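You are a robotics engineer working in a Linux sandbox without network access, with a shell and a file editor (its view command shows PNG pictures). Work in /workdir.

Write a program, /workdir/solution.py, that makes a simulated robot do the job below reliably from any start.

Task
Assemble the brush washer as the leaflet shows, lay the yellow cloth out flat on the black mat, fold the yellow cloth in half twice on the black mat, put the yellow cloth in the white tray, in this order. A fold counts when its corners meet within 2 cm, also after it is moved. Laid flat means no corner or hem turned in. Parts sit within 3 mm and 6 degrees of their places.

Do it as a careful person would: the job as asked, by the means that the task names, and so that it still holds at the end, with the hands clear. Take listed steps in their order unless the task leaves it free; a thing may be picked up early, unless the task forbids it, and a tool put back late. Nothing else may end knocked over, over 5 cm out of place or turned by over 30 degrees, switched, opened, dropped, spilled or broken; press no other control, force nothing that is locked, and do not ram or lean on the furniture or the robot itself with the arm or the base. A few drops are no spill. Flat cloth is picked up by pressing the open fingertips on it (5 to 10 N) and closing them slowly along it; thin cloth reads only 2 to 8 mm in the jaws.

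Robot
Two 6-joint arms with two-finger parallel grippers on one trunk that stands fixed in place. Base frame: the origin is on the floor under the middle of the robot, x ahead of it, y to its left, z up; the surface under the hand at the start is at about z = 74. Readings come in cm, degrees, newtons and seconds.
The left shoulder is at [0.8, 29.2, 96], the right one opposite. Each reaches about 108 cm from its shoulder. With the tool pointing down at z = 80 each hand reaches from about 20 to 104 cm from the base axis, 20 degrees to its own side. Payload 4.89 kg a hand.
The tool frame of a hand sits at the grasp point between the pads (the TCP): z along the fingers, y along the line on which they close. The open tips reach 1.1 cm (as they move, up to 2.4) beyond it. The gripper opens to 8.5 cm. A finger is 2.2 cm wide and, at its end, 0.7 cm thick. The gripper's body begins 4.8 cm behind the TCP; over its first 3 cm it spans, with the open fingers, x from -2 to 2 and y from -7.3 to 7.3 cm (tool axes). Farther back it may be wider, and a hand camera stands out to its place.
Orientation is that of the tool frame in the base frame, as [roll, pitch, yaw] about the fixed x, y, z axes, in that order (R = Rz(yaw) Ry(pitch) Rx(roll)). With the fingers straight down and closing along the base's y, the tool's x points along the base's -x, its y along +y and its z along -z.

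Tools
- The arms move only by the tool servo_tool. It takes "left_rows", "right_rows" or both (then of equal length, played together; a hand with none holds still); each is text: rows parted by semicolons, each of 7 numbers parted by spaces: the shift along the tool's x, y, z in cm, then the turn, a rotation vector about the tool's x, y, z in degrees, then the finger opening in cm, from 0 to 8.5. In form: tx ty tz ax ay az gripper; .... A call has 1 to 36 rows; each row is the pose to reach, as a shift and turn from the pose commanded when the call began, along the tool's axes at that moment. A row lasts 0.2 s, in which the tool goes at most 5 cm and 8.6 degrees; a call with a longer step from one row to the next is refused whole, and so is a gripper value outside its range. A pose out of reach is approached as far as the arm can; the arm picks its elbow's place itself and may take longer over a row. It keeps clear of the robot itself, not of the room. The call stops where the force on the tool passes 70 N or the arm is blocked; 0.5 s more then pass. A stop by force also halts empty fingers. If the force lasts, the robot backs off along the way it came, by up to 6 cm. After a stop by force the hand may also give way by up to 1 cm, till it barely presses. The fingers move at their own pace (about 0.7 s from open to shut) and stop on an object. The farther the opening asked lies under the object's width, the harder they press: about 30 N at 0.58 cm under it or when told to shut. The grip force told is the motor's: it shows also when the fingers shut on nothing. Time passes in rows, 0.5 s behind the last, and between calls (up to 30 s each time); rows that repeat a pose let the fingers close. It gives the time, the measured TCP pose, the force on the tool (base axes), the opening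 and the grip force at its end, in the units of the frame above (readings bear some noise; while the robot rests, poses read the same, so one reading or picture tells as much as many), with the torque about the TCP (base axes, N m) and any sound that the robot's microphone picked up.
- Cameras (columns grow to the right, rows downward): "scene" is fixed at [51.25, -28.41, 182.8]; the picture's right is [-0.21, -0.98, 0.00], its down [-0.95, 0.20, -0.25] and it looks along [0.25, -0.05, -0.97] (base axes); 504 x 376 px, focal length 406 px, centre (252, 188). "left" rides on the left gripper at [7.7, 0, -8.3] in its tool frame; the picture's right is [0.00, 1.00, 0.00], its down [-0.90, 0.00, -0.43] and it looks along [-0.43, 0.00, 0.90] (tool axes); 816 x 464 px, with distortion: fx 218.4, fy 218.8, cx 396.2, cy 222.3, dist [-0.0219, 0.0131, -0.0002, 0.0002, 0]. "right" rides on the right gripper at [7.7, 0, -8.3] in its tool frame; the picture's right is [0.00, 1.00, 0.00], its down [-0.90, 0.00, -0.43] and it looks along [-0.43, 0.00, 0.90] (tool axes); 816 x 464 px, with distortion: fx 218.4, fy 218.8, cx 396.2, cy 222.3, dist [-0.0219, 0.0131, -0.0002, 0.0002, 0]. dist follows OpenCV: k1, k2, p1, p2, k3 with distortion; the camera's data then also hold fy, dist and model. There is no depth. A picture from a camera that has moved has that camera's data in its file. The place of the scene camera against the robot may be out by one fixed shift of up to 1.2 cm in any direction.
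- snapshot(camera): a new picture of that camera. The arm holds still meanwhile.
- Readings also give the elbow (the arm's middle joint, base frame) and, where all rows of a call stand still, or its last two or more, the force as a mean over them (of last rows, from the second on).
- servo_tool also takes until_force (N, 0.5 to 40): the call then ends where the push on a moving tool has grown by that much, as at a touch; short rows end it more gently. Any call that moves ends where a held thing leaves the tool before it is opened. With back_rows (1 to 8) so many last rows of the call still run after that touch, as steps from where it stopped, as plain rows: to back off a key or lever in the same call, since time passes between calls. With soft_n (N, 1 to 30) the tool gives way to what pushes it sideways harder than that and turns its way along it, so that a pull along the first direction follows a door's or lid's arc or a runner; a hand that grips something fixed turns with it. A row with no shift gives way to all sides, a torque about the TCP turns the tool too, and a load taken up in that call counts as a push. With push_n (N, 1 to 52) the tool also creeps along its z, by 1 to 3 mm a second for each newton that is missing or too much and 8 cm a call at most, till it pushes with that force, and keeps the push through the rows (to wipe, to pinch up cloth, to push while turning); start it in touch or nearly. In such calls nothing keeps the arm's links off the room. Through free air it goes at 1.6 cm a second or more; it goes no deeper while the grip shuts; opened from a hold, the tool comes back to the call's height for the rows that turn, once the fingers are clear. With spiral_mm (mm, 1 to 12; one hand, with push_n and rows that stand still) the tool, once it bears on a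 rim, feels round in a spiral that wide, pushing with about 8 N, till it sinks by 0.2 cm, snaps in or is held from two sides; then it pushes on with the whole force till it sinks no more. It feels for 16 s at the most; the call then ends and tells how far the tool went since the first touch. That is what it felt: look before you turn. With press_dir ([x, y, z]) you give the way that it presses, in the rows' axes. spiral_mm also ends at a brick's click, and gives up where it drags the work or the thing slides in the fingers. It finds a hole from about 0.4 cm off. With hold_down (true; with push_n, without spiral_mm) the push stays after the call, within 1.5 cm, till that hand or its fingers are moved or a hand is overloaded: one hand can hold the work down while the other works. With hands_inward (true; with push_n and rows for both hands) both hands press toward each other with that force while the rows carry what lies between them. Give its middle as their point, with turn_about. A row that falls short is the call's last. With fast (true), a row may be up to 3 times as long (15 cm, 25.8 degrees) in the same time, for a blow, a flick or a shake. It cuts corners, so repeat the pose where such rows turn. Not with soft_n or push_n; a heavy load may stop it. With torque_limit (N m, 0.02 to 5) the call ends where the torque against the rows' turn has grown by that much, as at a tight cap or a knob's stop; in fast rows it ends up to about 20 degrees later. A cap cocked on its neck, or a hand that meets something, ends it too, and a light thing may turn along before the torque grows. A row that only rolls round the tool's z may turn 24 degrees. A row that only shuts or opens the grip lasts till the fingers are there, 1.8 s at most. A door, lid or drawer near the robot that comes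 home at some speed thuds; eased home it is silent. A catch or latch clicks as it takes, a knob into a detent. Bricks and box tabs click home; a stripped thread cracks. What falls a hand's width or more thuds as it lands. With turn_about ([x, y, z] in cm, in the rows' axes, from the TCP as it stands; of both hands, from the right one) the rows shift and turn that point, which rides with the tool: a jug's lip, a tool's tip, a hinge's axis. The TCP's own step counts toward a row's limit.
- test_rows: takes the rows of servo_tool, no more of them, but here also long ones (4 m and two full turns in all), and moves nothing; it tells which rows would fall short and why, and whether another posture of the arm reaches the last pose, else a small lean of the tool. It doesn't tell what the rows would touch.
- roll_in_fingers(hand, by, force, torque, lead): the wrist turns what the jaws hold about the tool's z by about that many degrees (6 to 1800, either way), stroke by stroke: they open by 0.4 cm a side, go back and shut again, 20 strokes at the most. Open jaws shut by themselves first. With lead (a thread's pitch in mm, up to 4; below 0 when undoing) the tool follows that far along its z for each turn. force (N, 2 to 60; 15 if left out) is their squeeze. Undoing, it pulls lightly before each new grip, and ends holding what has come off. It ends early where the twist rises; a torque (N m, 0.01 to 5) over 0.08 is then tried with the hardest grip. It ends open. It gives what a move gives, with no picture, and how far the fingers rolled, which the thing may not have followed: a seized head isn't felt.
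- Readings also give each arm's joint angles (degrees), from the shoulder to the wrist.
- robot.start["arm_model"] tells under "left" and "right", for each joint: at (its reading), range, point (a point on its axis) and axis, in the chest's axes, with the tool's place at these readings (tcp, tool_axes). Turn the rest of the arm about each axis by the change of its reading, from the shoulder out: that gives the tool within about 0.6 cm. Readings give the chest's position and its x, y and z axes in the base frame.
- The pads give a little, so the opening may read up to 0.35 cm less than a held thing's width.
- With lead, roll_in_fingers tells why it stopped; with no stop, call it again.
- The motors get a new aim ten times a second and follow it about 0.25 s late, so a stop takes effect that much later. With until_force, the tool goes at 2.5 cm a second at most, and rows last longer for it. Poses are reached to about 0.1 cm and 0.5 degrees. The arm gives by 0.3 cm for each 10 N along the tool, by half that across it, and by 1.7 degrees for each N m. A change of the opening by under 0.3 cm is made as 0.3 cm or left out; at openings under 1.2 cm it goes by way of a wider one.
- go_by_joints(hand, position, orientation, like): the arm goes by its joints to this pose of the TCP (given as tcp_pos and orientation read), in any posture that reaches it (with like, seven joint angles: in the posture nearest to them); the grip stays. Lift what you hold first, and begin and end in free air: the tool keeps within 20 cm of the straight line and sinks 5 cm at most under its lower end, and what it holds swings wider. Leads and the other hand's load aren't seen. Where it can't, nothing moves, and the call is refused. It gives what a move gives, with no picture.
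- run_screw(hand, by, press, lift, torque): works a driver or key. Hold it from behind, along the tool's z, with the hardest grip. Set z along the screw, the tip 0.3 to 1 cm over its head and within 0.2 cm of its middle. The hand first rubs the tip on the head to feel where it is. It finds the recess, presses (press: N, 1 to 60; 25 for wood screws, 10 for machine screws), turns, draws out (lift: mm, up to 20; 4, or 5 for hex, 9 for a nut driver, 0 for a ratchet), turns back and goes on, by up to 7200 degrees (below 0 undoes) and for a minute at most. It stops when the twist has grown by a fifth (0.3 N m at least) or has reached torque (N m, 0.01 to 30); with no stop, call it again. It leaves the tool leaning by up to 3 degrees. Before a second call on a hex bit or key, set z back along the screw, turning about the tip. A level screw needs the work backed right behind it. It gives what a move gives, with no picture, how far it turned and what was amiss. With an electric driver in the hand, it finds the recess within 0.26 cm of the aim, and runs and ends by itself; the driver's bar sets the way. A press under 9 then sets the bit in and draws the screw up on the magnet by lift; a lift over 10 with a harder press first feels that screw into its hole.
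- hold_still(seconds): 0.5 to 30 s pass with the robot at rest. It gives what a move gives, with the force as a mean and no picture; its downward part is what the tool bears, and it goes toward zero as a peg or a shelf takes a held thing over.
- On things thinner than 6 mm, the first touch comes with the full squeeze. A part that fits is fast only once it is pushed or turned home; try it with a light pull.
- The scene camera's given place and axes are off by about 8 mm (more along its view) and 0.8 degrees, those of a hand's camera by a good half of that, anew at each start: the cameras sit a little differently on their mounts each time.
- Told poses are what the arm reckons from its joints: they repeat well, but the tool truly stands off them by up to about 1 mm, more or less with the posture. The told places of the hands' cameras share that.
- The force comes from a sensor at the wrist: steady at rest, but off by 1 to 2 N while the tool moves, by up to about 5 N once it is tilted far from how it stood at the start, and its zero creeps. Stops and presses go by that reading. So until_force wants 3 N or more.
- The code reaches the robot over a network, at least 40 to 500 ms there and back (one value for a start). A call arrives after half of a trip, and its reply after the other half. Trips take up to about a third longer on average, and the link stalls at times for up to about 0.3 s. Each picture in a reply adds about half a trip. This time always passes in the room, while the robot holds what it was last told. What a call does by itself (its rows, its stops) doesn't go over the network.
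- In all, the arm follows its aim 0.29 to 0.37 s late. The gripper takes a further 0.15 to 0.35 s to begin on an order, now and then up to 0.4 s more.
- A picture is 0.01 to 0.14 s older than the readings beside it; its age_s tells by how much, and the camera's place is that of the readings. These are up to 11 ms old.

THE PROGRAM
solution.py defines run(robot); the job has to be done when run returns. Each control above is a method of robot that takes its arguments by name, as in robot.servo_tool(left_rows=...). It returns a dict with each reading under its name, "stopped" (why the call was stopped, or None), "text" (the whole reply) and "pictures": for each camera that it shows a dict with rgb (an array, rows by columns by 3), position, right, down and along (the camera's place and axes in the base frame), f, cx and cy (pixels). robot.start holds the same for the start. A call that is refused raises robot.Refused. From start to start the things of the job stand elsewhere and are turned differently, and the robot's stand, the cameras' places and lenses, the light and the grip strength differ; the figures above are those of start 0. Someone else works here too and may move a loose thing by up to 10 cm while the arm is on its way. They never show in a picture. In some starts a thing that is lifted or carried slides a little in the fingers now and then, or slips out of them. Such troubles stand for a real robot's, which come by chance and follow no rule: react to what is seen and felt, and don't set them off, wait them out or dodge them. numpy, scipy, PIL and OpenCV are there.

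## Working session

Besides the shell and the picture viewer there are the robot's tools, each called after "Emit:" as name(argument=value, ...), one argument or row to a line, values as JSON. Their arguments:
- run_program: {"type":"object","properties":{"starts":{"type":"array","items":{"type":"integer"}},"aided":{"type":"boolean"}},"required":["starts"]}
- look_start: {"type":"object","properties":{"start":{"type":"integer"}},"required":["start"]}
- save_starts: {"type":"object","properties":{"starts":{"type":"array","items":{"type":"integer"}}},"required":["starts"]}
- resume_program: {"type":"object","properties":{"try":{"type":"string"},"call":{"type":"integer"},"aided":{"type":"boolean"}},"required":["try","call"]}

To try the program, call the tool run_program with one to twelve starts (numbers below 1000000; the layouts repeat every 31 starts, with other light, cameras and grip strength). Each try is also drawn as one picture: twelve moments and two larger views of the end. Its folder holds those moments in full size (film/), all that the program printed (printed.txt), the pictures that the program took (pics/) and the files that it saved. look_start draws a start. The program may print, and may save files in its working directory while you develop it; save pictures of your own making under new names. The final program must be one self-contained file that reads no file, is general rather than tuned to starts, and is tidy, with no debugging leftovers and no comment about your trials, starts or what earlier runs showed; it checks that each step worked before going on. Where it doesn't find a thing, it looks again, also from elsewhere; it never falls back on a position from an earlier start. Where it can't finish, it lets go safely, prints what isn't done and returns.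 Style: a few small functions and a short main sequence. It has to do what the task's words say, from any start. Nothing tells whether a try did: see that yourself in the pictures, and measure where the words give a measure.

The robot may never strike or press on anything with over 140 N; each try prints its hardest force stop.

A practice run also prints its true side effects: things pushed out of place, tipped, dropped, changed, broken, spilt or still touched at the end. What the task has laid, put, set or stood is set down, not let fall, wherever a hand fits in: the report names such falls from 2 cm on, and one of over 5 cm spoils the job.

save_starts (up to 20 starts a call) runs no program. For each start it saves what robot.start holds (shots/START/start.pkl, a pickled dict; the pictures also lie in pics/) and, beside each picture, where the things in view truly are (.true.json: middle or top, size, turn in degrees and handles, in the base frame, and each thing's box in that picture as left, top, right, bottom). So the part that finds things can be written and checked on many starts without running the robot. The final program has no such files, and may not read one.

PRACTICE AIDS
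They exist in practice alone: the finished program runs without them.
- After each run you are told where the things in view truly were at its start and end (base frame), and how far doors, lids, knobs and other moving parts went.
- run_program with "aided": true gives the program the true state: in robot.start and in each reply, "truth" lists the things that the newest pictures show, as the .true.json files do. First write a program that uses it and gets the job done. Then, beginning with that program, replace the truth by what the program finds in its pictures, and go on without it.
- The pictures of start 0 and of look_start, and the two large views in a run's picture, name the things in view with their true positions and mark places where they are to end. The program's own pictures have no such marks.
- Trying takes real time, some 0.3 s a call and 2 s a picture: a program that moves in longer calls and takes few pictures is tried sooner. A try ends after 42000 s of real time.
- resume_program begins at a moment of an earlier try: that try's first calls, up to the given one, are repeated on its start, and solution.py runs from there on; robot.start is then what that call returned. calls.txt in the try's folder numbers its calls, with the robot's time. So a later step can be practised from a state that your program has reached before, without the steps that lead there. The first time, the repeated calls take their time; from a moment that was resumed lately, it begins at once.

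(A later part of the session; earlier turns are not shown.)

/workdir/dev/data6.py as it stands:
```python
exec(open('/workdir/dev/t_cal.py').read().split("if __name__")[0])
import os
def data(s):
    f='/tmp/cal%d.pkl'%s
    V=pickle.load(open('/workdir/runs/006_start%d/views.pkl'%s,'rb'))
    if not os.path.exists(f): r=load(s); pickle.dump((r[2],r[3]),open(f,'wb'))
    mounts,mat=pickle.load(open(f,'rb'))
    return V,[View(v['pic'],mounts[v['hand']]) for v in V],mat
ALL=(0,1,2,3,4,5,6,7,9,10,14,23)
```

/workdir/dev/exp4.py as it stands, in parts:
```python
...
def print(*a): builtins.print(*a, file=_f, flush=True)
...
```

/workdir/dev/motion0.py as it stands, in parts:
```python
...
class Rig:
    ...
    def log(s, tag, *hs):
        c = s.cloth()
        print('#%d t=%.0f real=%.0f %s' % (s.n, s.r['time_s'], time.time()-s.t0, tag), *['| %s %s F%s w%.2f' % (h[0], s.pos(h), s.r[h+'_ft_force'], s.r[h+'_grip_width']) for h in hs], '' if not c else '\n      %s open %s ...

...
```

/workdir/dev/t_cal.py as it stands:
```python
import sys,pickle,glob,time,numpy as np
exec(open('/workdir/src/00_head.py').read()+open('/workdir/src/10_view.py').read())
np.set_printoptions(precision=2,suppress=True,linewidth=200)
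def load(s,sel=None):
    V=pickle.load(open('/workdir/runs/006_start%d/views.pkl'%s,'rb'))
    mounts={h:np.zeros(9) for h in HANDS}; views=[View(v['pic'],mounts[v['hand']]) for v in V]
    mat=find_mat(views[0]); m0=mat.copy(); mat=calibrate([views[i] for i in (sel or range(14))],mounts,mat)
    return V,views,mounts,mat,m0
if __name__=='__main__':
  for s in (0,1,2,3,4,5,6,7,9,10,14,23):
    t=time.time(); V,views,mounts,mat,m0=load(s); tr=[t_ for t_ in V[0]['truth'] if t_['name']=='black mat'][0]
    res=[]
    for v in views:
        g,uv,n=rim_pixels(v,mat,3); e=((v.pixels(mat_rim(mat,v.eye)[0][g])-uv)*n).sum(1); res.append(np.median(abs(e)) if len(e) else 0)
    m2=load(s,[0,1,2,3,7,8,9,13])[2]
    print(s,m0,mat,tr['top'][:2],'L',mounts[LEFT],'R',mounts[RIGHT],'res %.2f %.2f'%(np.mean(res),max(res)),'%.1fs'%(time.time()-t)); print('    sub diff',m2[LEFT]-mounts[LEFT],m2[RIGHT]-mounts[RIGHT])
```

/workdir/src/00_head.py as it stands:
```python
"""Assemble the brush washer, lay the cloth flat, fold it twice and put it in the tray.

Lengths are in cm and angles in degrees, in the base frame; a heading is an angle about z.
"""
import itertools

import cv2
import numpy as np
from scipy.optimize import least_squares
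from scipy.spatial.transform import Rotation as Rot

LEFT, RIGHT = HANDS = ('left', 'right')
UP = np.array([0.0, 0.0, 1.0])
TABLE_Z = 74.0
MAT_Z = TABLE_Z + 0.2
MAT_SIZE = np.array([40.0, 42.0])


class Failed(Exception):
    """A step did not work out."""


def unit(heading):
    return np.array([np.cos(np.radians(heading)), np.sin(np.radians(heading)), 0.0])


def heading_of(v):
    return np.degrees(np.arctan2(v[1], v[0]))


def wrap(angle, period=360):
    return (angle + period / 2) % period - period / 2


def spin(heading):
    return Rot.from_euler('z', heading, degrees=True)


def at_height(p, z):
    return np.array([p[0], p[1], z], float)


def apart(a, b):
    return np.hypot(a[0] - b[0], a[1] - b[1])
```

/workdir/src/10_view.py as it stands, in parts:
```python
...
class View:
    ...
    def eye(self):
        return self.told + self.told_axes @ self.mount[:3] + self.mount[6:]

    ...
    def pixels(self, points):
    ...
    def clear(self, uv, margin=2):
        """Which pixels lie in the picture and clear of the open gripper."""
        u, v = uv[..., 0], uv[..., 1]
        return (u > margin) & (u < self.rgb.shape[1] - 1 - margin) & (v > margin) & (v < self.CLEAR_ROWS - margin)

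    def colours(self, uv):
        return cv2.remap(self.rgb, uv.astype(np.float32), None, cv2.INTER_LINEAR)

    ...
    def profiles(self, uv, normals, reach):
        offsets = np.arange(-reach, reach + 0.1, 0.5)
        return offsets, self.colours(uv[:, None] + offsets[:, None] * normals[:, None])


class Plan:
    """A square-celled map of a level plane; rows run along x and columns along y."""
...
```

View /workdir/viz/a.png

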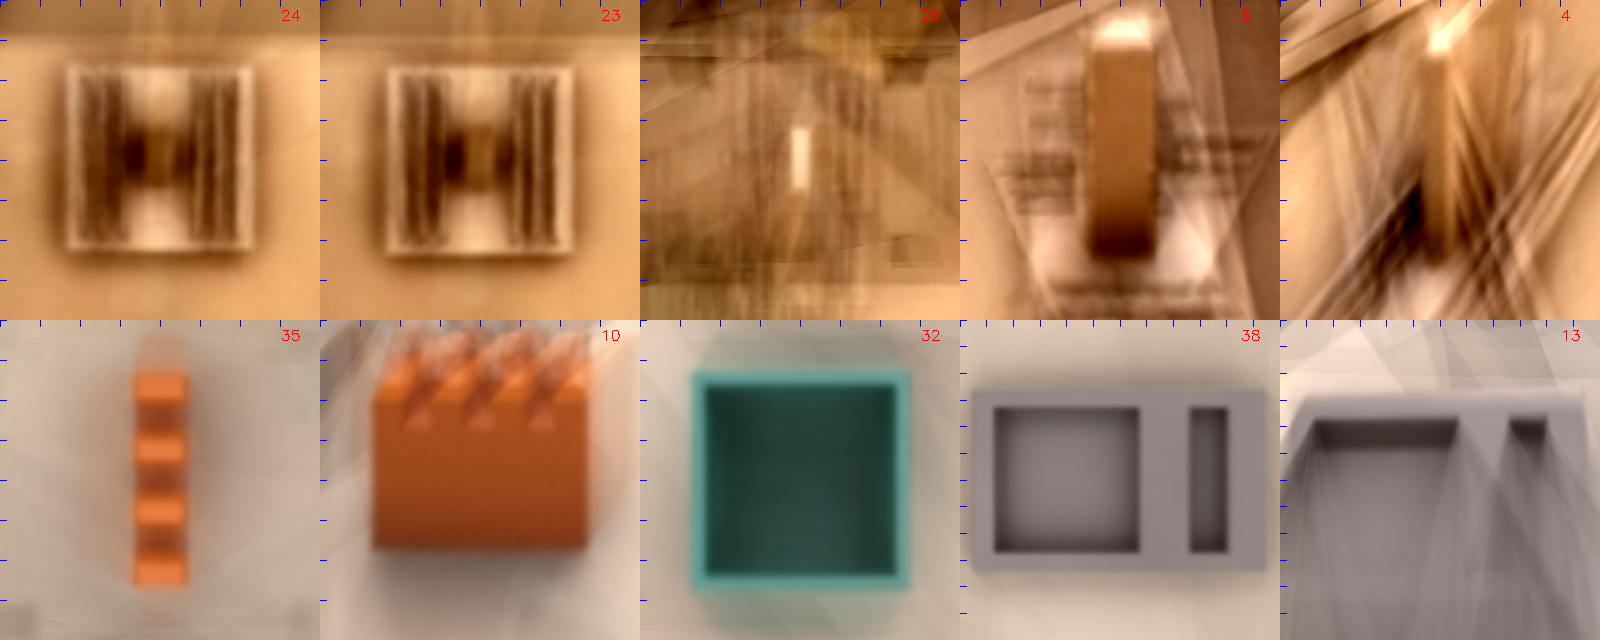

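```bash
cd /workdir; cat > src/20_parts_vision.py <<'EOF'


# ---------------------------------------------------------------- finding the washer's parts

def lightness(rgb):
    return np.log(rgb.mean(-1) + 10)


def tealness(rgb):
    return np.clip((rgb[..., 1] - rgb[..., 0]) / (rgb[..., 1] + 20), 0, 0.3)


def orangeness(rgb):
    return np.clip((rgb[..., 0] - 1.5 * rgb[..., 1]) / (rgb[..., 0] + 20), 0, 0.2)


class Part:
    """A rigid part made of boxes (x0, x1, y0, y1, z0, z1) about the middle of its foot.

    `pattern` holds the patches (x0, x1, y0, y1, value) that `shade` shows on the plane at height `face`.
    """

    def __init__(self, name, boxes, shade, face, pattern, symmetry):
        self.name, self.shade, self.face, self.pattern, self.symmetry = name, shade, face, pattern, symmetry
        self.boxes = np.array(boxes, float).reshape(-1, 3, 2)
        self.size = np.ptp(self.boxes, axis=(0, 2))
        points, along = [], []
        for box, k, sides in itertools.product(self.boxes, range(3), itertools.product((0, 1), repeat=2)):
            a, b = np.eye(3)[[(k + 1) % 3, (k + 2) % 3]]
            start = a * box[(k + 1) % 3, sides[0]] + b * box[(k + 2) % 3, sides[1]]
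            p = start + np.arange(box[k, 0] + 0.2, box[k, 1] - 0.1, 0.3)[:, None] * np.eye(3)[k]
            filled = sum(self.distance(p + 0.01 * (i * a + j * b)) <= 0 for i in (-1, 1) for j in (-1, 1))
            points += list(p[filled % 2 == 1])
            along += [np.eye(3)[k]] * int((filled % 2).sum())
        self.edges, self.along = np.array(points), np.array(along)

    def distance(self, points):
        out = np.maximum(self.boxes[..., 0] - points[:, None], points[:, None] - self.boxes[..., 1])
        return np.linalg.norm(np.maximum(out, 0), axis=2).min(1)

    def hides(self, points, eye):
        """Which points the part hides from the eye; both in the part's own frame."""
        t = (self.boxes[None] - points[:, None, :, None]) / (eye - points + 1e-9)[:, None, :, None]
        enter, leave = np.maximum(t.min(3).max(2), 0.004), t.max(3).min(2)
        return (leave > enter + 0.001).any(1)


BASE = Part('base', [(-5.5, 5.5, -3.4, 3.4, 0, 1), (-5.5, 5.5, -3.4, -2.73, 1, 2.2), (-5.5, 5.5, 2.73, 3.4, 1, 2.2),
                     (-5.5, -4.73, -2.73, 2.73, 1, 2.2), (0.73, 2.6, -2.73, 2.73, 1, 2.2),
                     (4.06, 5.5, -2.73, 2.73, 1, 2.2)], lightness, 2.2,
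            [(-5.8, 5.8, -3.7, 3.7, 0.5), (-5.5, 5.5, -3.4, 3.4, 0), (-4.7, 0.7, -2.7, 2.7, -0.7),
             (-4, 0, -2, 2, -0.3), (2.6, 4.1, -2.7, 2.7, -0.8)], 360)
TANK = Part('tank', [(-2.7, 2.7, -2.7, 2.7, 0, 0.3), (-2.7, 2.7, -2.7, -2.4, 0.3, 4.4), (-2.7, 2.7, 2.4, 2.7, 0.3, 4.4),
                     (-2.7, -2.4, -2.4, 2.4, 0.3, 4.4), (2.4, 2.7, -2.4, 2.4, 0.3, 4.4)], tealness, 4.4,
            [(-3.5, 3.5, -3.5, 3.5, 0), (-2.7, 2.7, -2.7, 2.7, 1)], 90)
PLATE = Part('plate', [(-2.3, 2.3, -2.3, 2.3, 0, 0.45), (-0.22, 0.22, -0.8, 0.8, 0.45, 5.8)], lightness, 0.5,
             [(-3, 3, -3, 3, -0.2), (-2.3, 2.3, -2.3, 2.3, 0), (-2, 2, -2.1, 2.1, -1), (-0.8, 0.8, -2.1, 2.1, 0),
              (-0.8, 0.8, -0.9, 0.9, -0.7)], 180)
REST = Part('rest', [(-0.7, 0.7, -2.7, 2.7, 0, 3.3)] + [(-0.7, 0.7, y - 0.35, y + 0.35, 3.3, 4.1)
                                                        for y in (-2.35, -0.78, 0.78, 2.35)], orangeness, 3.6,
            [(-1.8, 1.8, -3.6, 3.6, 0), (-0.7, 0.7, -2.7, 2.7, 1)], 180)
PARTS = (BASE, TANK, PLATE, REST)


def match_pattern(part, views, low, high, foot=TABLE_Z):
    """The best place of the part's pattern between two corners: (match, position, heading)."""
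    plan = Plan(np.array(low[:2]) - 5, np.array(high[:2]) + 5, foot + part.face, 0.15)
    maps = [(part.shade(rgb), seen) for rgb, seen in map(plan.draw, views)]
    count = sum(seen.astype(np.float32) for _, seen in maps)
    if part.shade is lightness:
        blur = lambda m: cv2.GaussianBlur(m.astype(np.float32), (0, 0), 25)
        maps = [(m - blur(m * seen) / (blur(seen) + 1e-3), seen) for m, seen in maps]
    image = (sum(m * seen for m, seen in maps) / np.maximum(count, 1)).astype(np.float32)
    allowed = (count > 0) & (plan.points[..., :2] >= low[:2]).all(2) & (plan.points[..., :2] <= high[:2]).all(2)
    n = int(np.hypot(*part.pattern[0][1:4:2]) / plan.cell)
    x, y = np.mgrid[-n:n + 1, -n:n + 1] * plan.cell
    best = (0, None, None)
    for turn in range(0, part.symmetry, 5):
        (c, s, _), pattern = unit(turn), np.full(x.shape, np.nan, np.float32)
        u, v = c * x + s * y, c * y - s * x
        for x0, x1, y0, y1, value in part.pattern:
            pattern[(u > x0) & (u < x1) & (v > y0) & (v < y1)] = value
        window = np.isfinite(pattern) / np.isfinite(pattern).sum()
        pattern = np.nan_to_num((pattern - np.nanmean(pattern)) / np.nanstd(pattern))
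        spread = cv2.filter2D(image ** 2, -1, window) - cv2.filter2D(image, -1, window) ** 2
        match = allowed * cv2.filter2D(image, -1, pattern * window) / np.sqrt(np.maximum(spread, 0) + 0.025 ** 2)
        if match.max() > best[0]:
            best = (match.max(), at_height(plan.points.reshape(-1, 3)[match.argmax()], foot), turn)
    return best


def fit_edges(part, views, position, rotation, shifts=np.eye(3)[:2], pivot=UP, span=0.4, others=()):
    """Shift and turn the part till its edges lie on edges in the views: (support, position, rotation)."""
    freedom = len(shifts) + 1
    grid = np.array(list(itertools.product(np.linspace(-1, 1, 9), repeat=freedom)))
    for width in (span, span / 2, span / 6):
        total, support = np.zeros(len(grid)), []
        for view in views:
            points = rotation.apply(part.edges) + position
            shown = view.clear(view.pixels(points), 4)
            for thing, p, r in [(part, position, rotation), *others]:
                shown &= ~thing.hides(r.inv().apply(points - p), r.inv().apply(view.eye - p))
            if shown.sum() < 8:
                continue
            points = points[shown]
            uv, normals = view.normals(points, rotation.apply(part.along[shown]))
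            moves = list(shifts) + [np.cross(pivot, points - position) / 3]
            slope = np.array([((view.pixels(points + width * m) - uv) * normals).sum(1) for m in moves])
            offsets, rgb = view.profiles(uv, normals, 20)
            rgb = cv2.GaussianBlur(np.log(rgb + 15), (1, 3), 0)
            step = np.linalg.norm(rgb[:, 3:] - rgb[:, :-3], axis=2)
            strength = np.sqrt(step / (step + 0.5)).astype(np.float32)
            columns = (2 * (grid @ slope - offsets[0]) - 1.5).astype(np.float32)
            rows = np.broadcast_to(np.arange(len(uv), dtype=np.float32), columns.shape).copy()
            total += cv2.remap(strength, columns, rows, cv2.INTER_CUBIC, borderMode=cv2.BORDER_REPLICATE).sum(1)
            middle = strength.shape[1] // 2
            support += list(strength[:, middle - 1:middle + 1].mean(1) > np.median(strength, axis=1) * 1.3)
        if not support:
            return 0, position, rotation
        change = grid[total.argmax()] * width
        position, rotation = position + change[:-1] @ shifts, Rot.from_rotvec(pivot * change[-1] / 3) * rotation
    return np.mean(support), position, rotation
EOF
sed -i "s#+open('/workdir/src/10_view.py').read())#+open('/workdir/src/10_view.py').read()+open('/workdir/src/20_parts_vision.py').read())#" dev/t_cal.py
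cat > dev/t_parts.py <<'EOF'
exec(open('/workdir/dev/data6.py').read())
N={'base':'brush washer base','tank':'rinsing tank','plate':'scrubbing plate','rest':'notched brush rest'}
sel=eval(sys.argv[1])
for s in ALL:
    V,views,mat=data(s); out='%2d'%s; t0=time.time()
    for part in PARTS:
        t=[t for i in sel for t in V[i]['truth'] if t['name']==N[part.name]]
        if not t: out+=' | none'; continue
        t=t[-1]; vs=[views[i] for i in sel]
        m,p,a=match_pattern(part,vs,(58,-17),(100,16)); sup,q,R=fit_edges(part,vs,p,spin(a)); b=heading_of(R.apply([1,0,0]))
        out+=' | %s %.2f %.1f %3.0f > %.2f %5.2f %5.2f %4.1f'%(part.name[0],m,apart(p,t['centre']),wrap(a-t['yaw'],part.symmetry),sup,*(q-t['centre'])[:2],wrap(b-t['yaw'],part.symmetry))
    print(out,'%.1fs'%(time.time()-t0))
EOF
python dev/t_parts.py "[7,8,9,10,13]"; python dev/t_parts.py "[4,5,6]";python dev/t_parts.py "[7]"
```

```text
 0 | b 0.72 0.1   2 > 0.94  0.08  0.02 -0.2 | t 0.85 0.1   2 > 0.96  0.10 -0.05 -0.5 | p 0.50 23.7 -84 > 0.39 -24.00 -1.95 -89.7 | r 0.84 0.2  -2 > 0.74  0.03  0.02  0.2 5.5s
 1 | b 0.54 20.1  15 > 0.35 -18.92 -6.50 14.4 | t 0.86 0.2  -1 > 0.95  0.02 -0.00  0.6 | p 0.59 0.1  -2 > 0.68 -0.05 -0.00 -0.1 | r 0.78 0.1  -2 > 0.67 -0.05 -0.03 -0.7 5.5s
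 2 | b 0.78 0.2   0 > 0.91  0.08  0.12  0.0 | t 0.72 0.3   1 > 0.88  0.25  0.15  0.0 | p 0.55 27.0  49 > 0.39 -27.08  5.57 46.8 | r 0.66 0.4   1 > 0.74 -0.00  0.02  0.0 4.3s
 3 | b 0.73 0.3  -2 > 0.94  0.08 -0.12 -0.4 | t 0.91 0.2  -1 > 0.94  0.07 -0.03  0.6 | p 0.51 32.7  21 > 0.33 -32.52 -3.85 15.0 | r 0.76 0.2   2 > 0.78  0.03 -0.10  0.1 4.4s
 4 | b 0.65 0.2  -1 > 0.87  0.07  0.05 -0.0 | t 0.91 0.1  -2 > 0.88  0.03  0.05 -0.1 | p 0.54 0.1  -2 > 0.70 -0.02  0.08 -0.7 | r 0.61 0.1   6 > 0.72 -0.07  0.02  0.9 5.4s
 5 | b 0.75 0.0  -2 > 0.92  0.02 -0.00  0.2 | t 0.82 0.2  -2 > 0.93  0.02 -0.05 -0.4 | p 0.53 11.3  58 > 0.42  6.68 -8.82 48.8 | r 0.74 0.3  -2 > 0.73 -0.05 -0.00 -0.1 3.8s
 6 | b 0.75 0.2  -2 > 0.95 -0.05  0.15 -0.1 | t 0.83 0.1   0 > 0.93 -0.02  0.03  0.0 | p 0.69 0.1   2 > 0.67 -0.05  0.10  0.1 | r 0.56 0.4   0 > 0.85  0.07  0.10 -0.3 3.6s
 7 | b 0.70 0.1  -2 > 0.94 -0.05  0.10 -0.1 | t 0.88 0.0   2 > 0.89  0.05  0.05 -0.9 | p 0.53 0.1   0 > 0.78 -0.00 -0.05 -1.0 | r 0.71 0.2  -1 > 0.76 -0.13 -0.02 -0.7 3.6s
 9 | b 0.71 0.3  -1 > 0.98 -0.05  0.03 -0.0 | t 0.79 0.2   3 > 0.97 -0.03  0.08  0.8 | p 0.54 0.4  -2 > 0.83 -0.07  0.07 -1.0 | r 0.73 0.1   3 > 0.81 -0.03 -0.00 -0.2 3.6s
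10 | b 0.58 0.3   0 > 0.97 -0.10  0.05  0.0 | t 0.87 0.2   1 > 0.94 -0.08  0.07  0.0 | p 0.54 0.1   3 > 0.74 -0.08  0.05  0.8 | r 0.71 0.3   2 > 0.79 -0.12  0.10  1.0 3.6s
14 | b 0.77 0.1   0 > 0.93  0.05 -0.10  0.3 | t 0.89 0.2  -2 > 0.94 -0.00 -0.15  0.2 | p 0.51 16.6  45 > 0.41 10.33 13.73 42.5 | r 0.76 0.1   1 > 0.78 -0.07 -0.17 -0.3 3.5s
23 | b 0.80 0.2   2 > 0.91 -0.07 -0.07  0.1 | t 0.86 0.2   0 > 0.94 -0.08 -0.02  0.3 | p 0.57 0.2   4 > 0.74 -0.00 -0.07  0.2 | r 0.83 0.2   2 > 0.76  0.02 -0.03  0.1 3.5s
 0 | b 0.60 0.3   2 > 0.93  0.15  0.05 -0.9 | t 0.85 0.2   2 > 0.89  0.08 -0.07  0.1 | p 0.54 0.3  -4 > 0.70  0.12 -0.03 -0.5 | r 0.76 0.0  -2 > 0.78 -0.00 -0.05 -1.4 3.5s
 1 | b 0.55 17.7 105 > 0.38 -17.25 -4.18 105.0 | t 0.48 4.9  24 > 0.39 -4.70 -1.95 30.0 | p 0.64 0.1  -2 > 0.71 -0.03 -0.02 -0.4 | r 0.70 0.1   3 > 0.70 -0.05 -0.05 -1.1 3.3s
 2 | b 0.78 0.2   0 > 0.94  0.08  0.08  0.0 | t 0.54 5.1 -39 > 0.39 -4.03 -2.68 40.2 | p 0.56 0.2  -1 > 0.87  0.12  0.12  0.3 | r 0.67 0.2  -4 > 0.81  0.02 -0.08  1.7 3.2s
 3 | b 0.77 0.3  -2 > 0.99  0.13 -0.17 -0.4 | t 0.75 0.2  -1 > 0.96  0.13 -0.05  0.3 | p 0.49 19.3  71 > 0.59 -14.85 11.87 65.0 | r 0.78 0.1   2 > 0.77  0.10 -0.12  0.4 3.2s
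 4 | b 0.68 0.2  -1 > 0.89  0.10 -0.00 -0.0 | t 0.91 0.1  -2 > 0.89  0.02 -0.00 -0.1 | p 0.54 13.6 -32 > 0.49  2.30 -13.12 -35.8 | r 0.59 0.7   6 > 0.82  0.02 -0.05  0.6 3.2s
 5 | b 0.73 0.0  -2 > 0.95  0.08 -0.00 -0.1 | t 0.89 0.2  -2 > 0.95  0.10 -0.05 -1.0 | p 0.50 10.3 -42 > 0.56 -9.00 -5.65 -38.5 | r 0.79 0.1  -2 > 0.74 -0.05 -0.02 -0.7 3.3s
 6 | b 0.65 0.4   3 > 0.94 -0.05  0.15  0.1 | t 0.83 0.1   0 > 0.82 -0.07  0.07  0.0 | p 0.71 0.3   2 > 0.68 -0.05  0.08 -0.2 | r 0.48 1.8   0 > 0.41 -1.38 -0.55  1.9 3.3s
 7 | b 0.66 0.2   3 > 0.98 -0.07  0.08 -0.2 | t 0.85 0.0   2 > 0.83 -0.03  0.05 -0.5 | p 0.50 32.8  20 > 0.43 -22.08 -24.47 20.0 | r 0.45 35.5  54 > 0.21 -35.48  4.43 54.6 3.7s
 9 | b 0.75 0.3  -1 > 0.95 -0.10  0.05 -0.0 | t 0.45 4.3  28 > 0.32 -3.83 -3.10 30.2 | p 0.50 17.1  28 > 0.37 -7.13 -15.38 30.2 | r 0.79 0.0  -2 > 0.75 -0.03  0.03 -0.1 4.9s
10 | b 0.55 0.3   0 > 0.94 -0.12  0.05  0.0 | t 0.85 0.2   1 > 0.92 -0.10  0.07  0.0 | p 0.53 28.8  68 > 0.48 -28.27 -7.47 69.0 | r 0.55 0.2   2 > 0.75 -0.13  0.10  1.0 4.9s
14 | b 0.79 0.1   0 > 0.94  0.05 -0.08  0.3 | t 0.85 0.2  -2 > 0.95  0.12 -0.15  0.2 | p 0.59 13.4 -65 > 0.43 11.80  7.27 -63.1 | r 0.80 3.3 -14 > 0.38 -2.18 -2.08 -13.7 3.4s
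23 | b 0.74 0.2   2 > 0.95 -0.08 -0.08 -0.2 | t 0.75 0.2   0 > 0.97 -0.02 -0.05  0.0 | p 0.54 27.7 -86 > 0.31 -23.68 -14.40 88.0 | r 0.75 0.2  -3 > 0.83  0.02 -0.07 -0.1 3.3s
 0 | b 0.68 0.1   2 > 0.87  0.08  0.02 -0.2 | t 0.75 0.0   2 > 0.99  0.05 -0.05 -0.5 | p 0.48 9.9  31 > 0.47  4.83 -8.90 29.7 | r 0.89 0.1  -2 > 0.79 -0.02 -0.12  0.2 3.6s
 1 | b 0.53 20.3 -165 > 0.31 -19.83 -5.03 -166.3 | t 0.82 0.2  -1 > 0.89  0.05 -0.02 -0.0 | p 0.60 0.9   3 > 0.55  0.83  1.25 -1.1 | r 0.89 0.1  -2 > 0.66 -0.02 -0.03 -0.7 4.8s
 2 | b 0.76 0.2   0 > 0.93  0.10  0.12  0.0 | t 0.72 0.3   1 > 0.88  0.25  0.15  0.0 | p 0.52 2.1  89 > 0.54  0.03  1.58 -82.1 | r 0.66 0.6 -14 > 0.59  0.02 -0.03 -3.2 4.6s
 3 | b 0.67 0.3  -2 > 0.96  0.10 -0.15 -0.4 | t 0.89 0.2  -1 > 0.95  0.08 -0.02 -0.0 | p 0.54 20.7 -79 > 0.62 -19.98  0.05 -81.5 | r 0.88 0.1  -3 > 0.79  0.03 -0.12 -0.5 4.6s
 4 | b 0.66 0.2  -1 > 0.88  0.08  0.05 -0.4 | t 0.88 0.1  -2 > 0.89  0.05  0.03  0.2 | p 0.48 26.6 -27 > 0.41 -25.93 -5.53 -24.8 | r 0.30 23.7 -34 > 0.19 20.23 11.93 -45.8 4.6s
 5 | b 0.77 0.0  -2 > 0.88  0.05 -0.00  0.2 | t 0.78 0.2  -2 > 0.99  0.18 -0.10 -1.0 | p 0.54 1.3  48 > 0.53  0.93  1.22 59.8 | r 0.84 0.1  -2 > 0.72 -0.07 -0.07 -0.4 4.6s
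 6 | b 0.68 0.2  -2 > 0.97 -0.05  0.15 -0.1 | t 0.77 0.1   0 > 0.95 -0.03 -0.02 -0.3 | p 0.66 0.1   2 > 0.58  0.05  0.22 -1.2 | r 0.53 0.4   0 > 0.83  0.07  0.10  0.0 4.8s
 7 | b 0.55 0.2  -2 > 0.90 -0.10  0.10 -0.1 | t 0.83 0.1  -3 > 0.83  0.05  0.08 -0.8 | p 0.50 10.1 -15 > 0.42  9.95 -0.68 -22.3 | r 0.54 2.2  -1 > 0.33 -2.23 -0.83 -4.5 4.9s
 9 | b 0.73 0.1  -1 > 0.97 -0.10  0.05 -0.0 | t 0.76 0.2   3 > 0.99 -0.07  0.07  0.8 | p 0.50 16.5  28 > 0.37 -5.98 -15.05 21.3 | r 0.88 0.0  -2 > 0.76 -0.03  0.07 -1.0 5.1s
10 | b 0.54 0.3   0 > 0.98 -0.13 -0.00 -0.3 | t 0.81 0.3   1 > 0.99 -0.08  0.07  0.4 | p 0.53 0.1   3 > 0.70 -0.10  0.03  0.8 | r 0.82 0.2   2 > 0.76 -0.08  0.05  1.0 3.5s
14 | b 0.71 0.1   0 > 0.92  0.10 -0.07  0.3 | t 0.82 0.2  -2 > 0.94  0.02 -0.15 -0.1 | p 0.47 16.7  45 > 0.36 10.28 13.70 44.4 | r 0.60 1.9  -4 > 0.39 -1.58 -0.28 -2.4 3.2s
23 | b 0.75 0.1  -3 > 0.87 -0.00 -0.03 -0.1 | t 0.62 0.9 -10 > 0.66  0.10 -0.38 -0.5 | p 0.54 0.1   4 > 0.70  0.05 -0.05  0.5 | r 0.87 0.2   2 > 0.87  0.05 -0.03  0.7 3.2s
```

```bash
cd /workdir; python - <<'EOF'
s=open('src/20_parts_vision.py').read()
a=s.index("    best = (0, None, None)"); b=s.index("def fit_edges")
s=s[:a]+'''    turns, matches = range(0, part.symmetry, 5), []
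    for turn in turns:
        (c, s, _), pattern = unit(turn), np.full(x.shape, np.nan, np.float32)
        u, v = c * x + s * y, c * y - s * x
        for x0, x1, y0, y1, value in part.pattern:
            pattern[(u > x0) & (u < x1) & (v > y0) & (v < y1)] = value
        window = np.isfinite(pattern) / np.isfinite(pattern).sum()
        pattern = np.nan_to_num((pattern - np.nanmean(pattern)) / np.nanstd(pattern))
        spread = cv2.filter2D(image ** 2, -1, window) - cv2.filter2D(image, -1, window) ** 2
        matches.append(cv2.filter2D(image, -1, pattern * window) / np.sqrt(np.maximum(spread, 0) + 0.02 ** 2))
    best, which = np.max(matches, 0) * allowed, np.argmax(matches, 0)
    tops = np.argwhere((best == cv2.dilate(best, np.ones((11, 11)))) & (best > 0.3))
    return sorted(((best[i, j], at_height(plan.points[i, j], foot), turns[which[i, j]]) for i, j in tops),
                  key=lambda top: -top[0])[:12]


'''+s[b:]
s=s.replace('"""The best place of the part\'s pattern between two corners: (match, position, heading)."""','"""The best places of the part\'s pattern between two corners, each as (match, position, heading)."""')
s+='''

def find_part(part, views, low, high, others=()):
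    """The standing part's likeliest pose between two corners: (confidence, position, rotation)."""
    found = [(0, None, None)]
    for match, position, turn in match_pattern(part, views, low, high):
        if all(thing.distance(r.inv().apply([position - p]))[0] > part.size[:2].min() / 2 for thing, p, r in others):
            support, position, rotation = fit_edges(part, views, position, spin(turn), span=0.6, others=others)
            found.append((support * 0.7 + match * 0.3, position, rotation))
            if found[-1][0] > 0.8:
                break
    return max(found, key=lambda f: f[0])
'''
open('src/20_parts_vision.py','w').write(s)
s=open('dev/t_parts.py').read()
s=s.replace("for part in PARTS:","oth=[]\n    for part in (TANK,REST,BASE,PLATE):")
a=s.index("        m,p,a=")
s=s[:a]+'''        sup,q,R=find_part(part,vs,(58,-17),(100,16),oth)
        if q is None: out+=' | lost'; continue
        b=heading_of(R.apply([1,0,0]))
        if sup>0.55: oth.append((part,q,R))
        out+=' | %s %.2f %5.2f %5.2f %4.1f'%(part.name[0],sup,*(q-t['centre'])[:2],wrap(b-t['yaw'],part.symmetry))
    print(out,'%.1fs'%(time.time()-t0))
'''
open('dev/t_parts.py','w').write(s)
EOF
python dev/t_parts.py "[7,8,9,10,13]" > /tmp/a.txt & python dev/t_parts.py "[4,5,7,9]"; wait; cat /tmp/a.txt
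```

```text
 0 | t 0.89  0.07 -0.05 -0.4 | r 0.78 -0.00  0.02  0.9 | b 0.85  0.10  0.02 -0.4 | p 0.69  0.12 -0.03  0.3 6.4s
 1 | t 0.94  0.02 -0.00  0.4 | r 0.69 -0.05 -0.05 -1.0 | b 0.79  0.02 -0.05  0.5 | p 0.63 -0.03 -0.03 -0.1 6.1s
 2 | t 0.83  0.30  0.22 -0.4 | r 0.70 -0.08 -0.03  1.0 | b 0.88  0.07  0.07  0.0 | p 0.78  0.12  0.12 -0.0 4.1s
 3 | t 0.94  0.07 -0.05  0.4 | r 0.73  0.02 -0.13  1.0 | b 0.90  0.10 -0.15 -0.1 | p 0.66 -0.00 -0.18  0.5 4.2s
 4 | t 0.91 -0.00  0.02 -0.6 | r 0.50  0.90 -0.95  0.3 | b 0.80  0.10 -0.00 -0.0 | p 0.61 -0.00  0.10 -1.5 6.4s
 5 | t 0.91  0.07 -0.05 -0.6 | r 0.73 -0.05 -0.03 -0.6 | b 0.86  0.05 -0.00 -0.1 | p 0.69 -0.00 -0.03 -0.3 5.2s
 6 | t 0.88 -0.05  0.05  0.0 | r 0.73  0.05  0.15  1.4 | b 0.87 -0.05  0.12 -0.1 | p 0.70 -0.05  0.07 -0.4 5.0s
 7 | t 0.87 -0.03  0.05 -0.6 | r 0.51 -1.33  1.05 -37.9 | b 0.84 -0.10  0.07 -0.1 | p 0.67  0.02 -0.03 -1.4 5.1s
 9 | t 0.91 -0.05  0.10  0.6 | r 0.74 -0.03  0.02 -0.3 | b 0.88 -0.08  0.05 -0.0 | p 0.74 -0.05  0.07 -1.0 5.2s
10 | t 0.93 -0.10  0.05  0.0 | r 0.76 -0.13  0.07  0.6 | b 0.85 -0.15  0.02  0.0 | p 0.64 -0.08  0.02  0.9 5.3s
14 | t 0.91  0.07 -0.15 -0.1 | r 0.72  0.10 -0.13 -0.2 | b 0.87  0.02 -0.08  0.5 | p 0.60  0.02 -0.15 -0.5 5.3s
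23 | t 0.92 -0.08 -0.03  0.0 | r 0.78 -0.00 -0.08  0.1 | b 0.86 -0.10 -0.08  0.1 | p 0.70 -0.00 -0.05  0.2 5.2s
 0 | t 0.93  0.10 -0.05 -0.4 | r 0.78  0.02  0.02 -0.1 | b 0.86  0.07  0.02 -0.4 | p 0.69  0.10 -0.03  0.3 6.5s
 1 | t 0.93  0.02 -0.00  0.4 | r 0.70 -0.05 -0.03 -0.1 | b 0.76 -0.00 -0.05  0.5 | p 0.65 -0.05  0.02 -0.6 7.5s
 2 | t 0.83  0.25  0.15  0.0 | r 0.71 -0.00  0.02  0.0 | b 0.87  0.07  0.10  0.0 | p 0.70  0.10  0.17  1.1 5.8s
 3 | t 0.94  0.07 -0.03 -0.0 | r 0.76  0.02 -0.10  0.6 | b 0.88  0.07 -0.13 -0.6 | p 0.61  0.02 -0.08 -0.4 5.1s
 4 | t 0.89  0.05  0.05 -0.1 | r 0.69 -0.08 -0.00  0.7 | b 0.80  0.07  0.05 -0.0 | p 0.65 -0.03  0.07 -0.6 5.5s
 5 | t 0.90  0.02 -0.05 -0.6 | r 0.74 -0.05 -0.03 -0.6 | b 0.86  0.02 -0.00  0.4 | p 0.66 -0.03 -0.03  0.4 5.5s
 6 | t 0.90 -0.03  0.05  0.0 | r 0.75  0.10  0.10  0.0 | b 0.89 -0.05  0.15 -0.1 | p 0.67 -0.05  0.12  0.1 5.1s
 7 | t 0.88  0.05  0.05 -0.9 | r 0.74 -0.15 -0.00 -1.0 | b 0.86 -0.08  0.07 -0.1 | p 0.70 -0.00 -0.05 -1.0 4.3s
 9 | t 0.92 -0.05  0.07  0.6 | r 0.79 -0.03  0.02 -0.3 | b 0.90 -0.05  0.02 -0.0 | p 0.76 -0.08  0.05 -0.6 5.5s
10 | t 0.92 -0.08  0.07  0.0 | r 0.77 -0.13  0.10  1.0 | b 0.86 -0.13  0.05  0.0 | p 0.68 -0.08  0.05  1.1 5.9s
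14 | t 0.92 -0.00 -0.15  0.4 | r 0.79 -0.08 -0.18  0.0 | b 0.88  0.05 -0.10  0.5 | p 0.68 -0.00 -0.15 -0.5 5.7s
23 | t 0.91 -0.08 -0.03  0.0 | r 0.78 -0.00 -0.03  0.6 | b 0.88 -0.08 -0.08  0.1 | p 0.68 -0.00 -0.10  0.7 5.6s
```

```bash
cd /workdir; cat > /tmp/t.py <<'EOF'
exec(open('/workdir/dev/data6.py').read())
g=np.arange(-14,14,0.07); U,W=np.meshgrid(g,-g); ims=[]
for z in (2.0,):
  acc=[]
  for s in ALL:
    V,views,mat=data(s); t=[t for w in V for t in w['truth'] if t['name']=='white tray' and 'top' in t][0]
    for v in views[:2]:
        P=spin(t['yaw']+90).apply(np.stack([W,-U,0*U+z],-1).reshape(-1,3)).reshape(*U.shape,3)+at_height(t['top'],74); im=v.colours(v.pixels(P)); im=im/np.median(im)*170; acc.append(im)
  ims=[acc[0],acc[1],acc[6],acc[7],acc[20],acc[21],np.mean(acc[::2],0),np.mean(acc[1::2],0)]
ims=[np.clip(i,0,255).astype(np.uint8)[:,:,::-1] for i in ims]
cv2.imwrite('/workdir/viz/a.png',np.vstack([np.hstack(ims[k:k+4]) for k in range(0,len(ims),4)]))
print([ (s,np.round(pickle.load(open('/workdir/shots/%d/start.pkl'%s,'rb'))['left_tcp_pos']).tolist(),np.round(pickle.load(open('/workdir/shots/%d/start.pkl'%s,'rb'))['right_tcp_pos'][2])) for s in range(0,31,2)])
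print({(tuple(np.round(st['left_orientation'])),tuple(np.round(st['right_orientation'])),round(st['left_grip_width']),round(st['right_grip_width'])) for st in [pickle.load(open('/workdir/shots/%d/start.pkl'%s,'rb')) for s in range(31)]})
EOF
python /tmp/t.py | sed 's/np.float64//g'
```

```text
[(0, [56.0, 8.0, 109.0], (101.0)), (2, [55.0, 9.0, 105.0], (105.0)), (4, [56.0, 59.0, 99.0], (100.0)), (6, [55.0, 12.0, 106.0], (99.0)), (8, [62.0, 14.0, 102.0], (104.0)), (10, [55.0, 9.0, 102.0], (99.0)), (12, [56.0, 7.0, 106.0], (105.0)), (14, [55.0, 8.0, 103.0], (100.0)), (16, [55.0, 9.0, 106.0], (104.0)), (18, [55.0, 9.0, 100.0], (109.0)), (20, [56.0, 5.0, 109.0], (101.0)), (22, [56.0, 1.0, 102.0], (101.0)), (24, [56.0, 3.0, 102.0], (104.0)), (26, [55.0, 10.0, 102.0], (106.0)), (28, [55.0, 11.0, 104.0], (100.0)), (30, [55.0, 10.0, 102.0], (102.0))]
{(((180.0), (0.0), (180.0)), ((-180.0), (0.0), (-180.0)), 9, 9), (((180.0), (0.0), (-180.0)), ((180.0), (0.0), (-180.0)), 9, 9), (((-180.0), (-0.0), (-180.0)), ((180.0), (0.0), (180.0)), 9, 9), (((-180.0), (-0.0), (-180.0)), ((-180.0), (0.0), (-180.0)), 9, 9), (((180.0), (-0.0), (180.0)), ((-180.0), (0.0), (-180.0)), 8, 8), (((-180.0), (0.0), (-180.0)), ((180.0), (0.0), (-180.0)), 9, 9), (((-180.0), (0.0), (180.0)), ((-180.0), (0.0), (-180.0)), 9, 9), (((180.0), (0.0), (180.0)), ((180.0), (0.0), (180.0)), 9, 9), (((-180.0), (-0.0), (180.0)), ((180.0), (0.0), (180.0)), 9, 9), (((180.0), (0.0), (180.0)), ((180.0), (0.0), (-180.0)), 9, 9), (((180.0), (0.0), (-180.0)), ((-180.0), (-0.0), (-180.0)), 9, 9), (((180.0), (0.0), (-180.0)), ((-180.0), (0.0), (180.0)), 9, 9), (((-180.0), (0.0), (180.0)), ((-180.0), (0.0), (180.0)), 9, 9), (((-180.0), (0.0), (-180.0)), ((-180.0), (0.0), (180.0)), 9, 9)}
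```

View /workdir/viz/a.png

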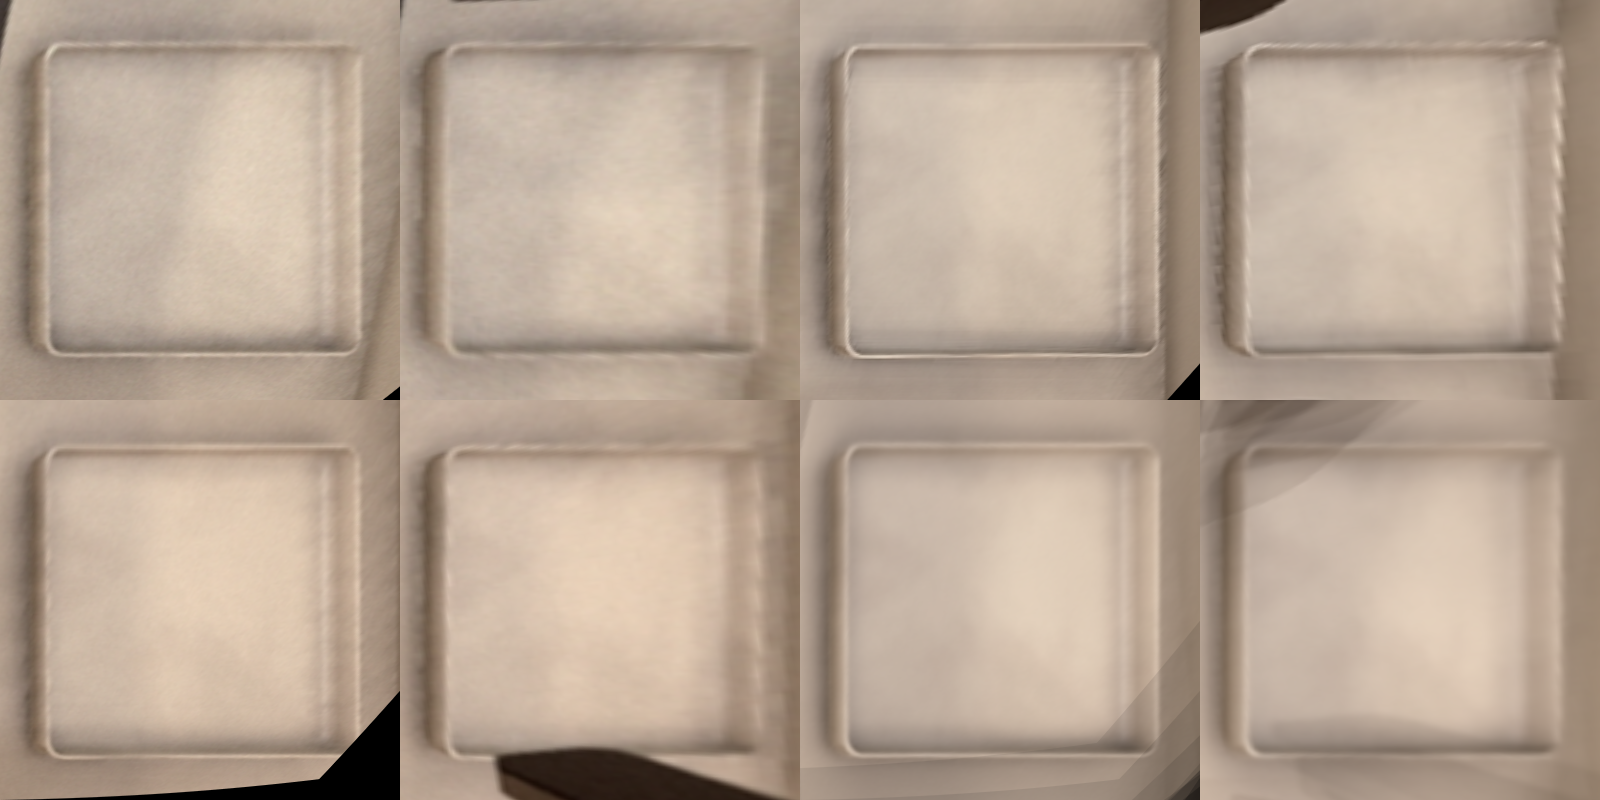

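```bash
cd /workdir && ls && ls src dev
```

```text
dev
pics
runs
shots
solution.py
src
start0
summ.py
summ2.py
viz
dev:
brief.py
cam.py
crop.py
data6.py
dims.py
env.py
exp1.py
exp2.py
exp3.py
exp4.py
heaps.py
ids.py
kin.py
looks.py
mock.py
mont.py
motion0.py
sheet.py
t_cal.py
t_parts.py
tab.py

src:
00_head.py
10_view.py
20_parts_vision.py
```

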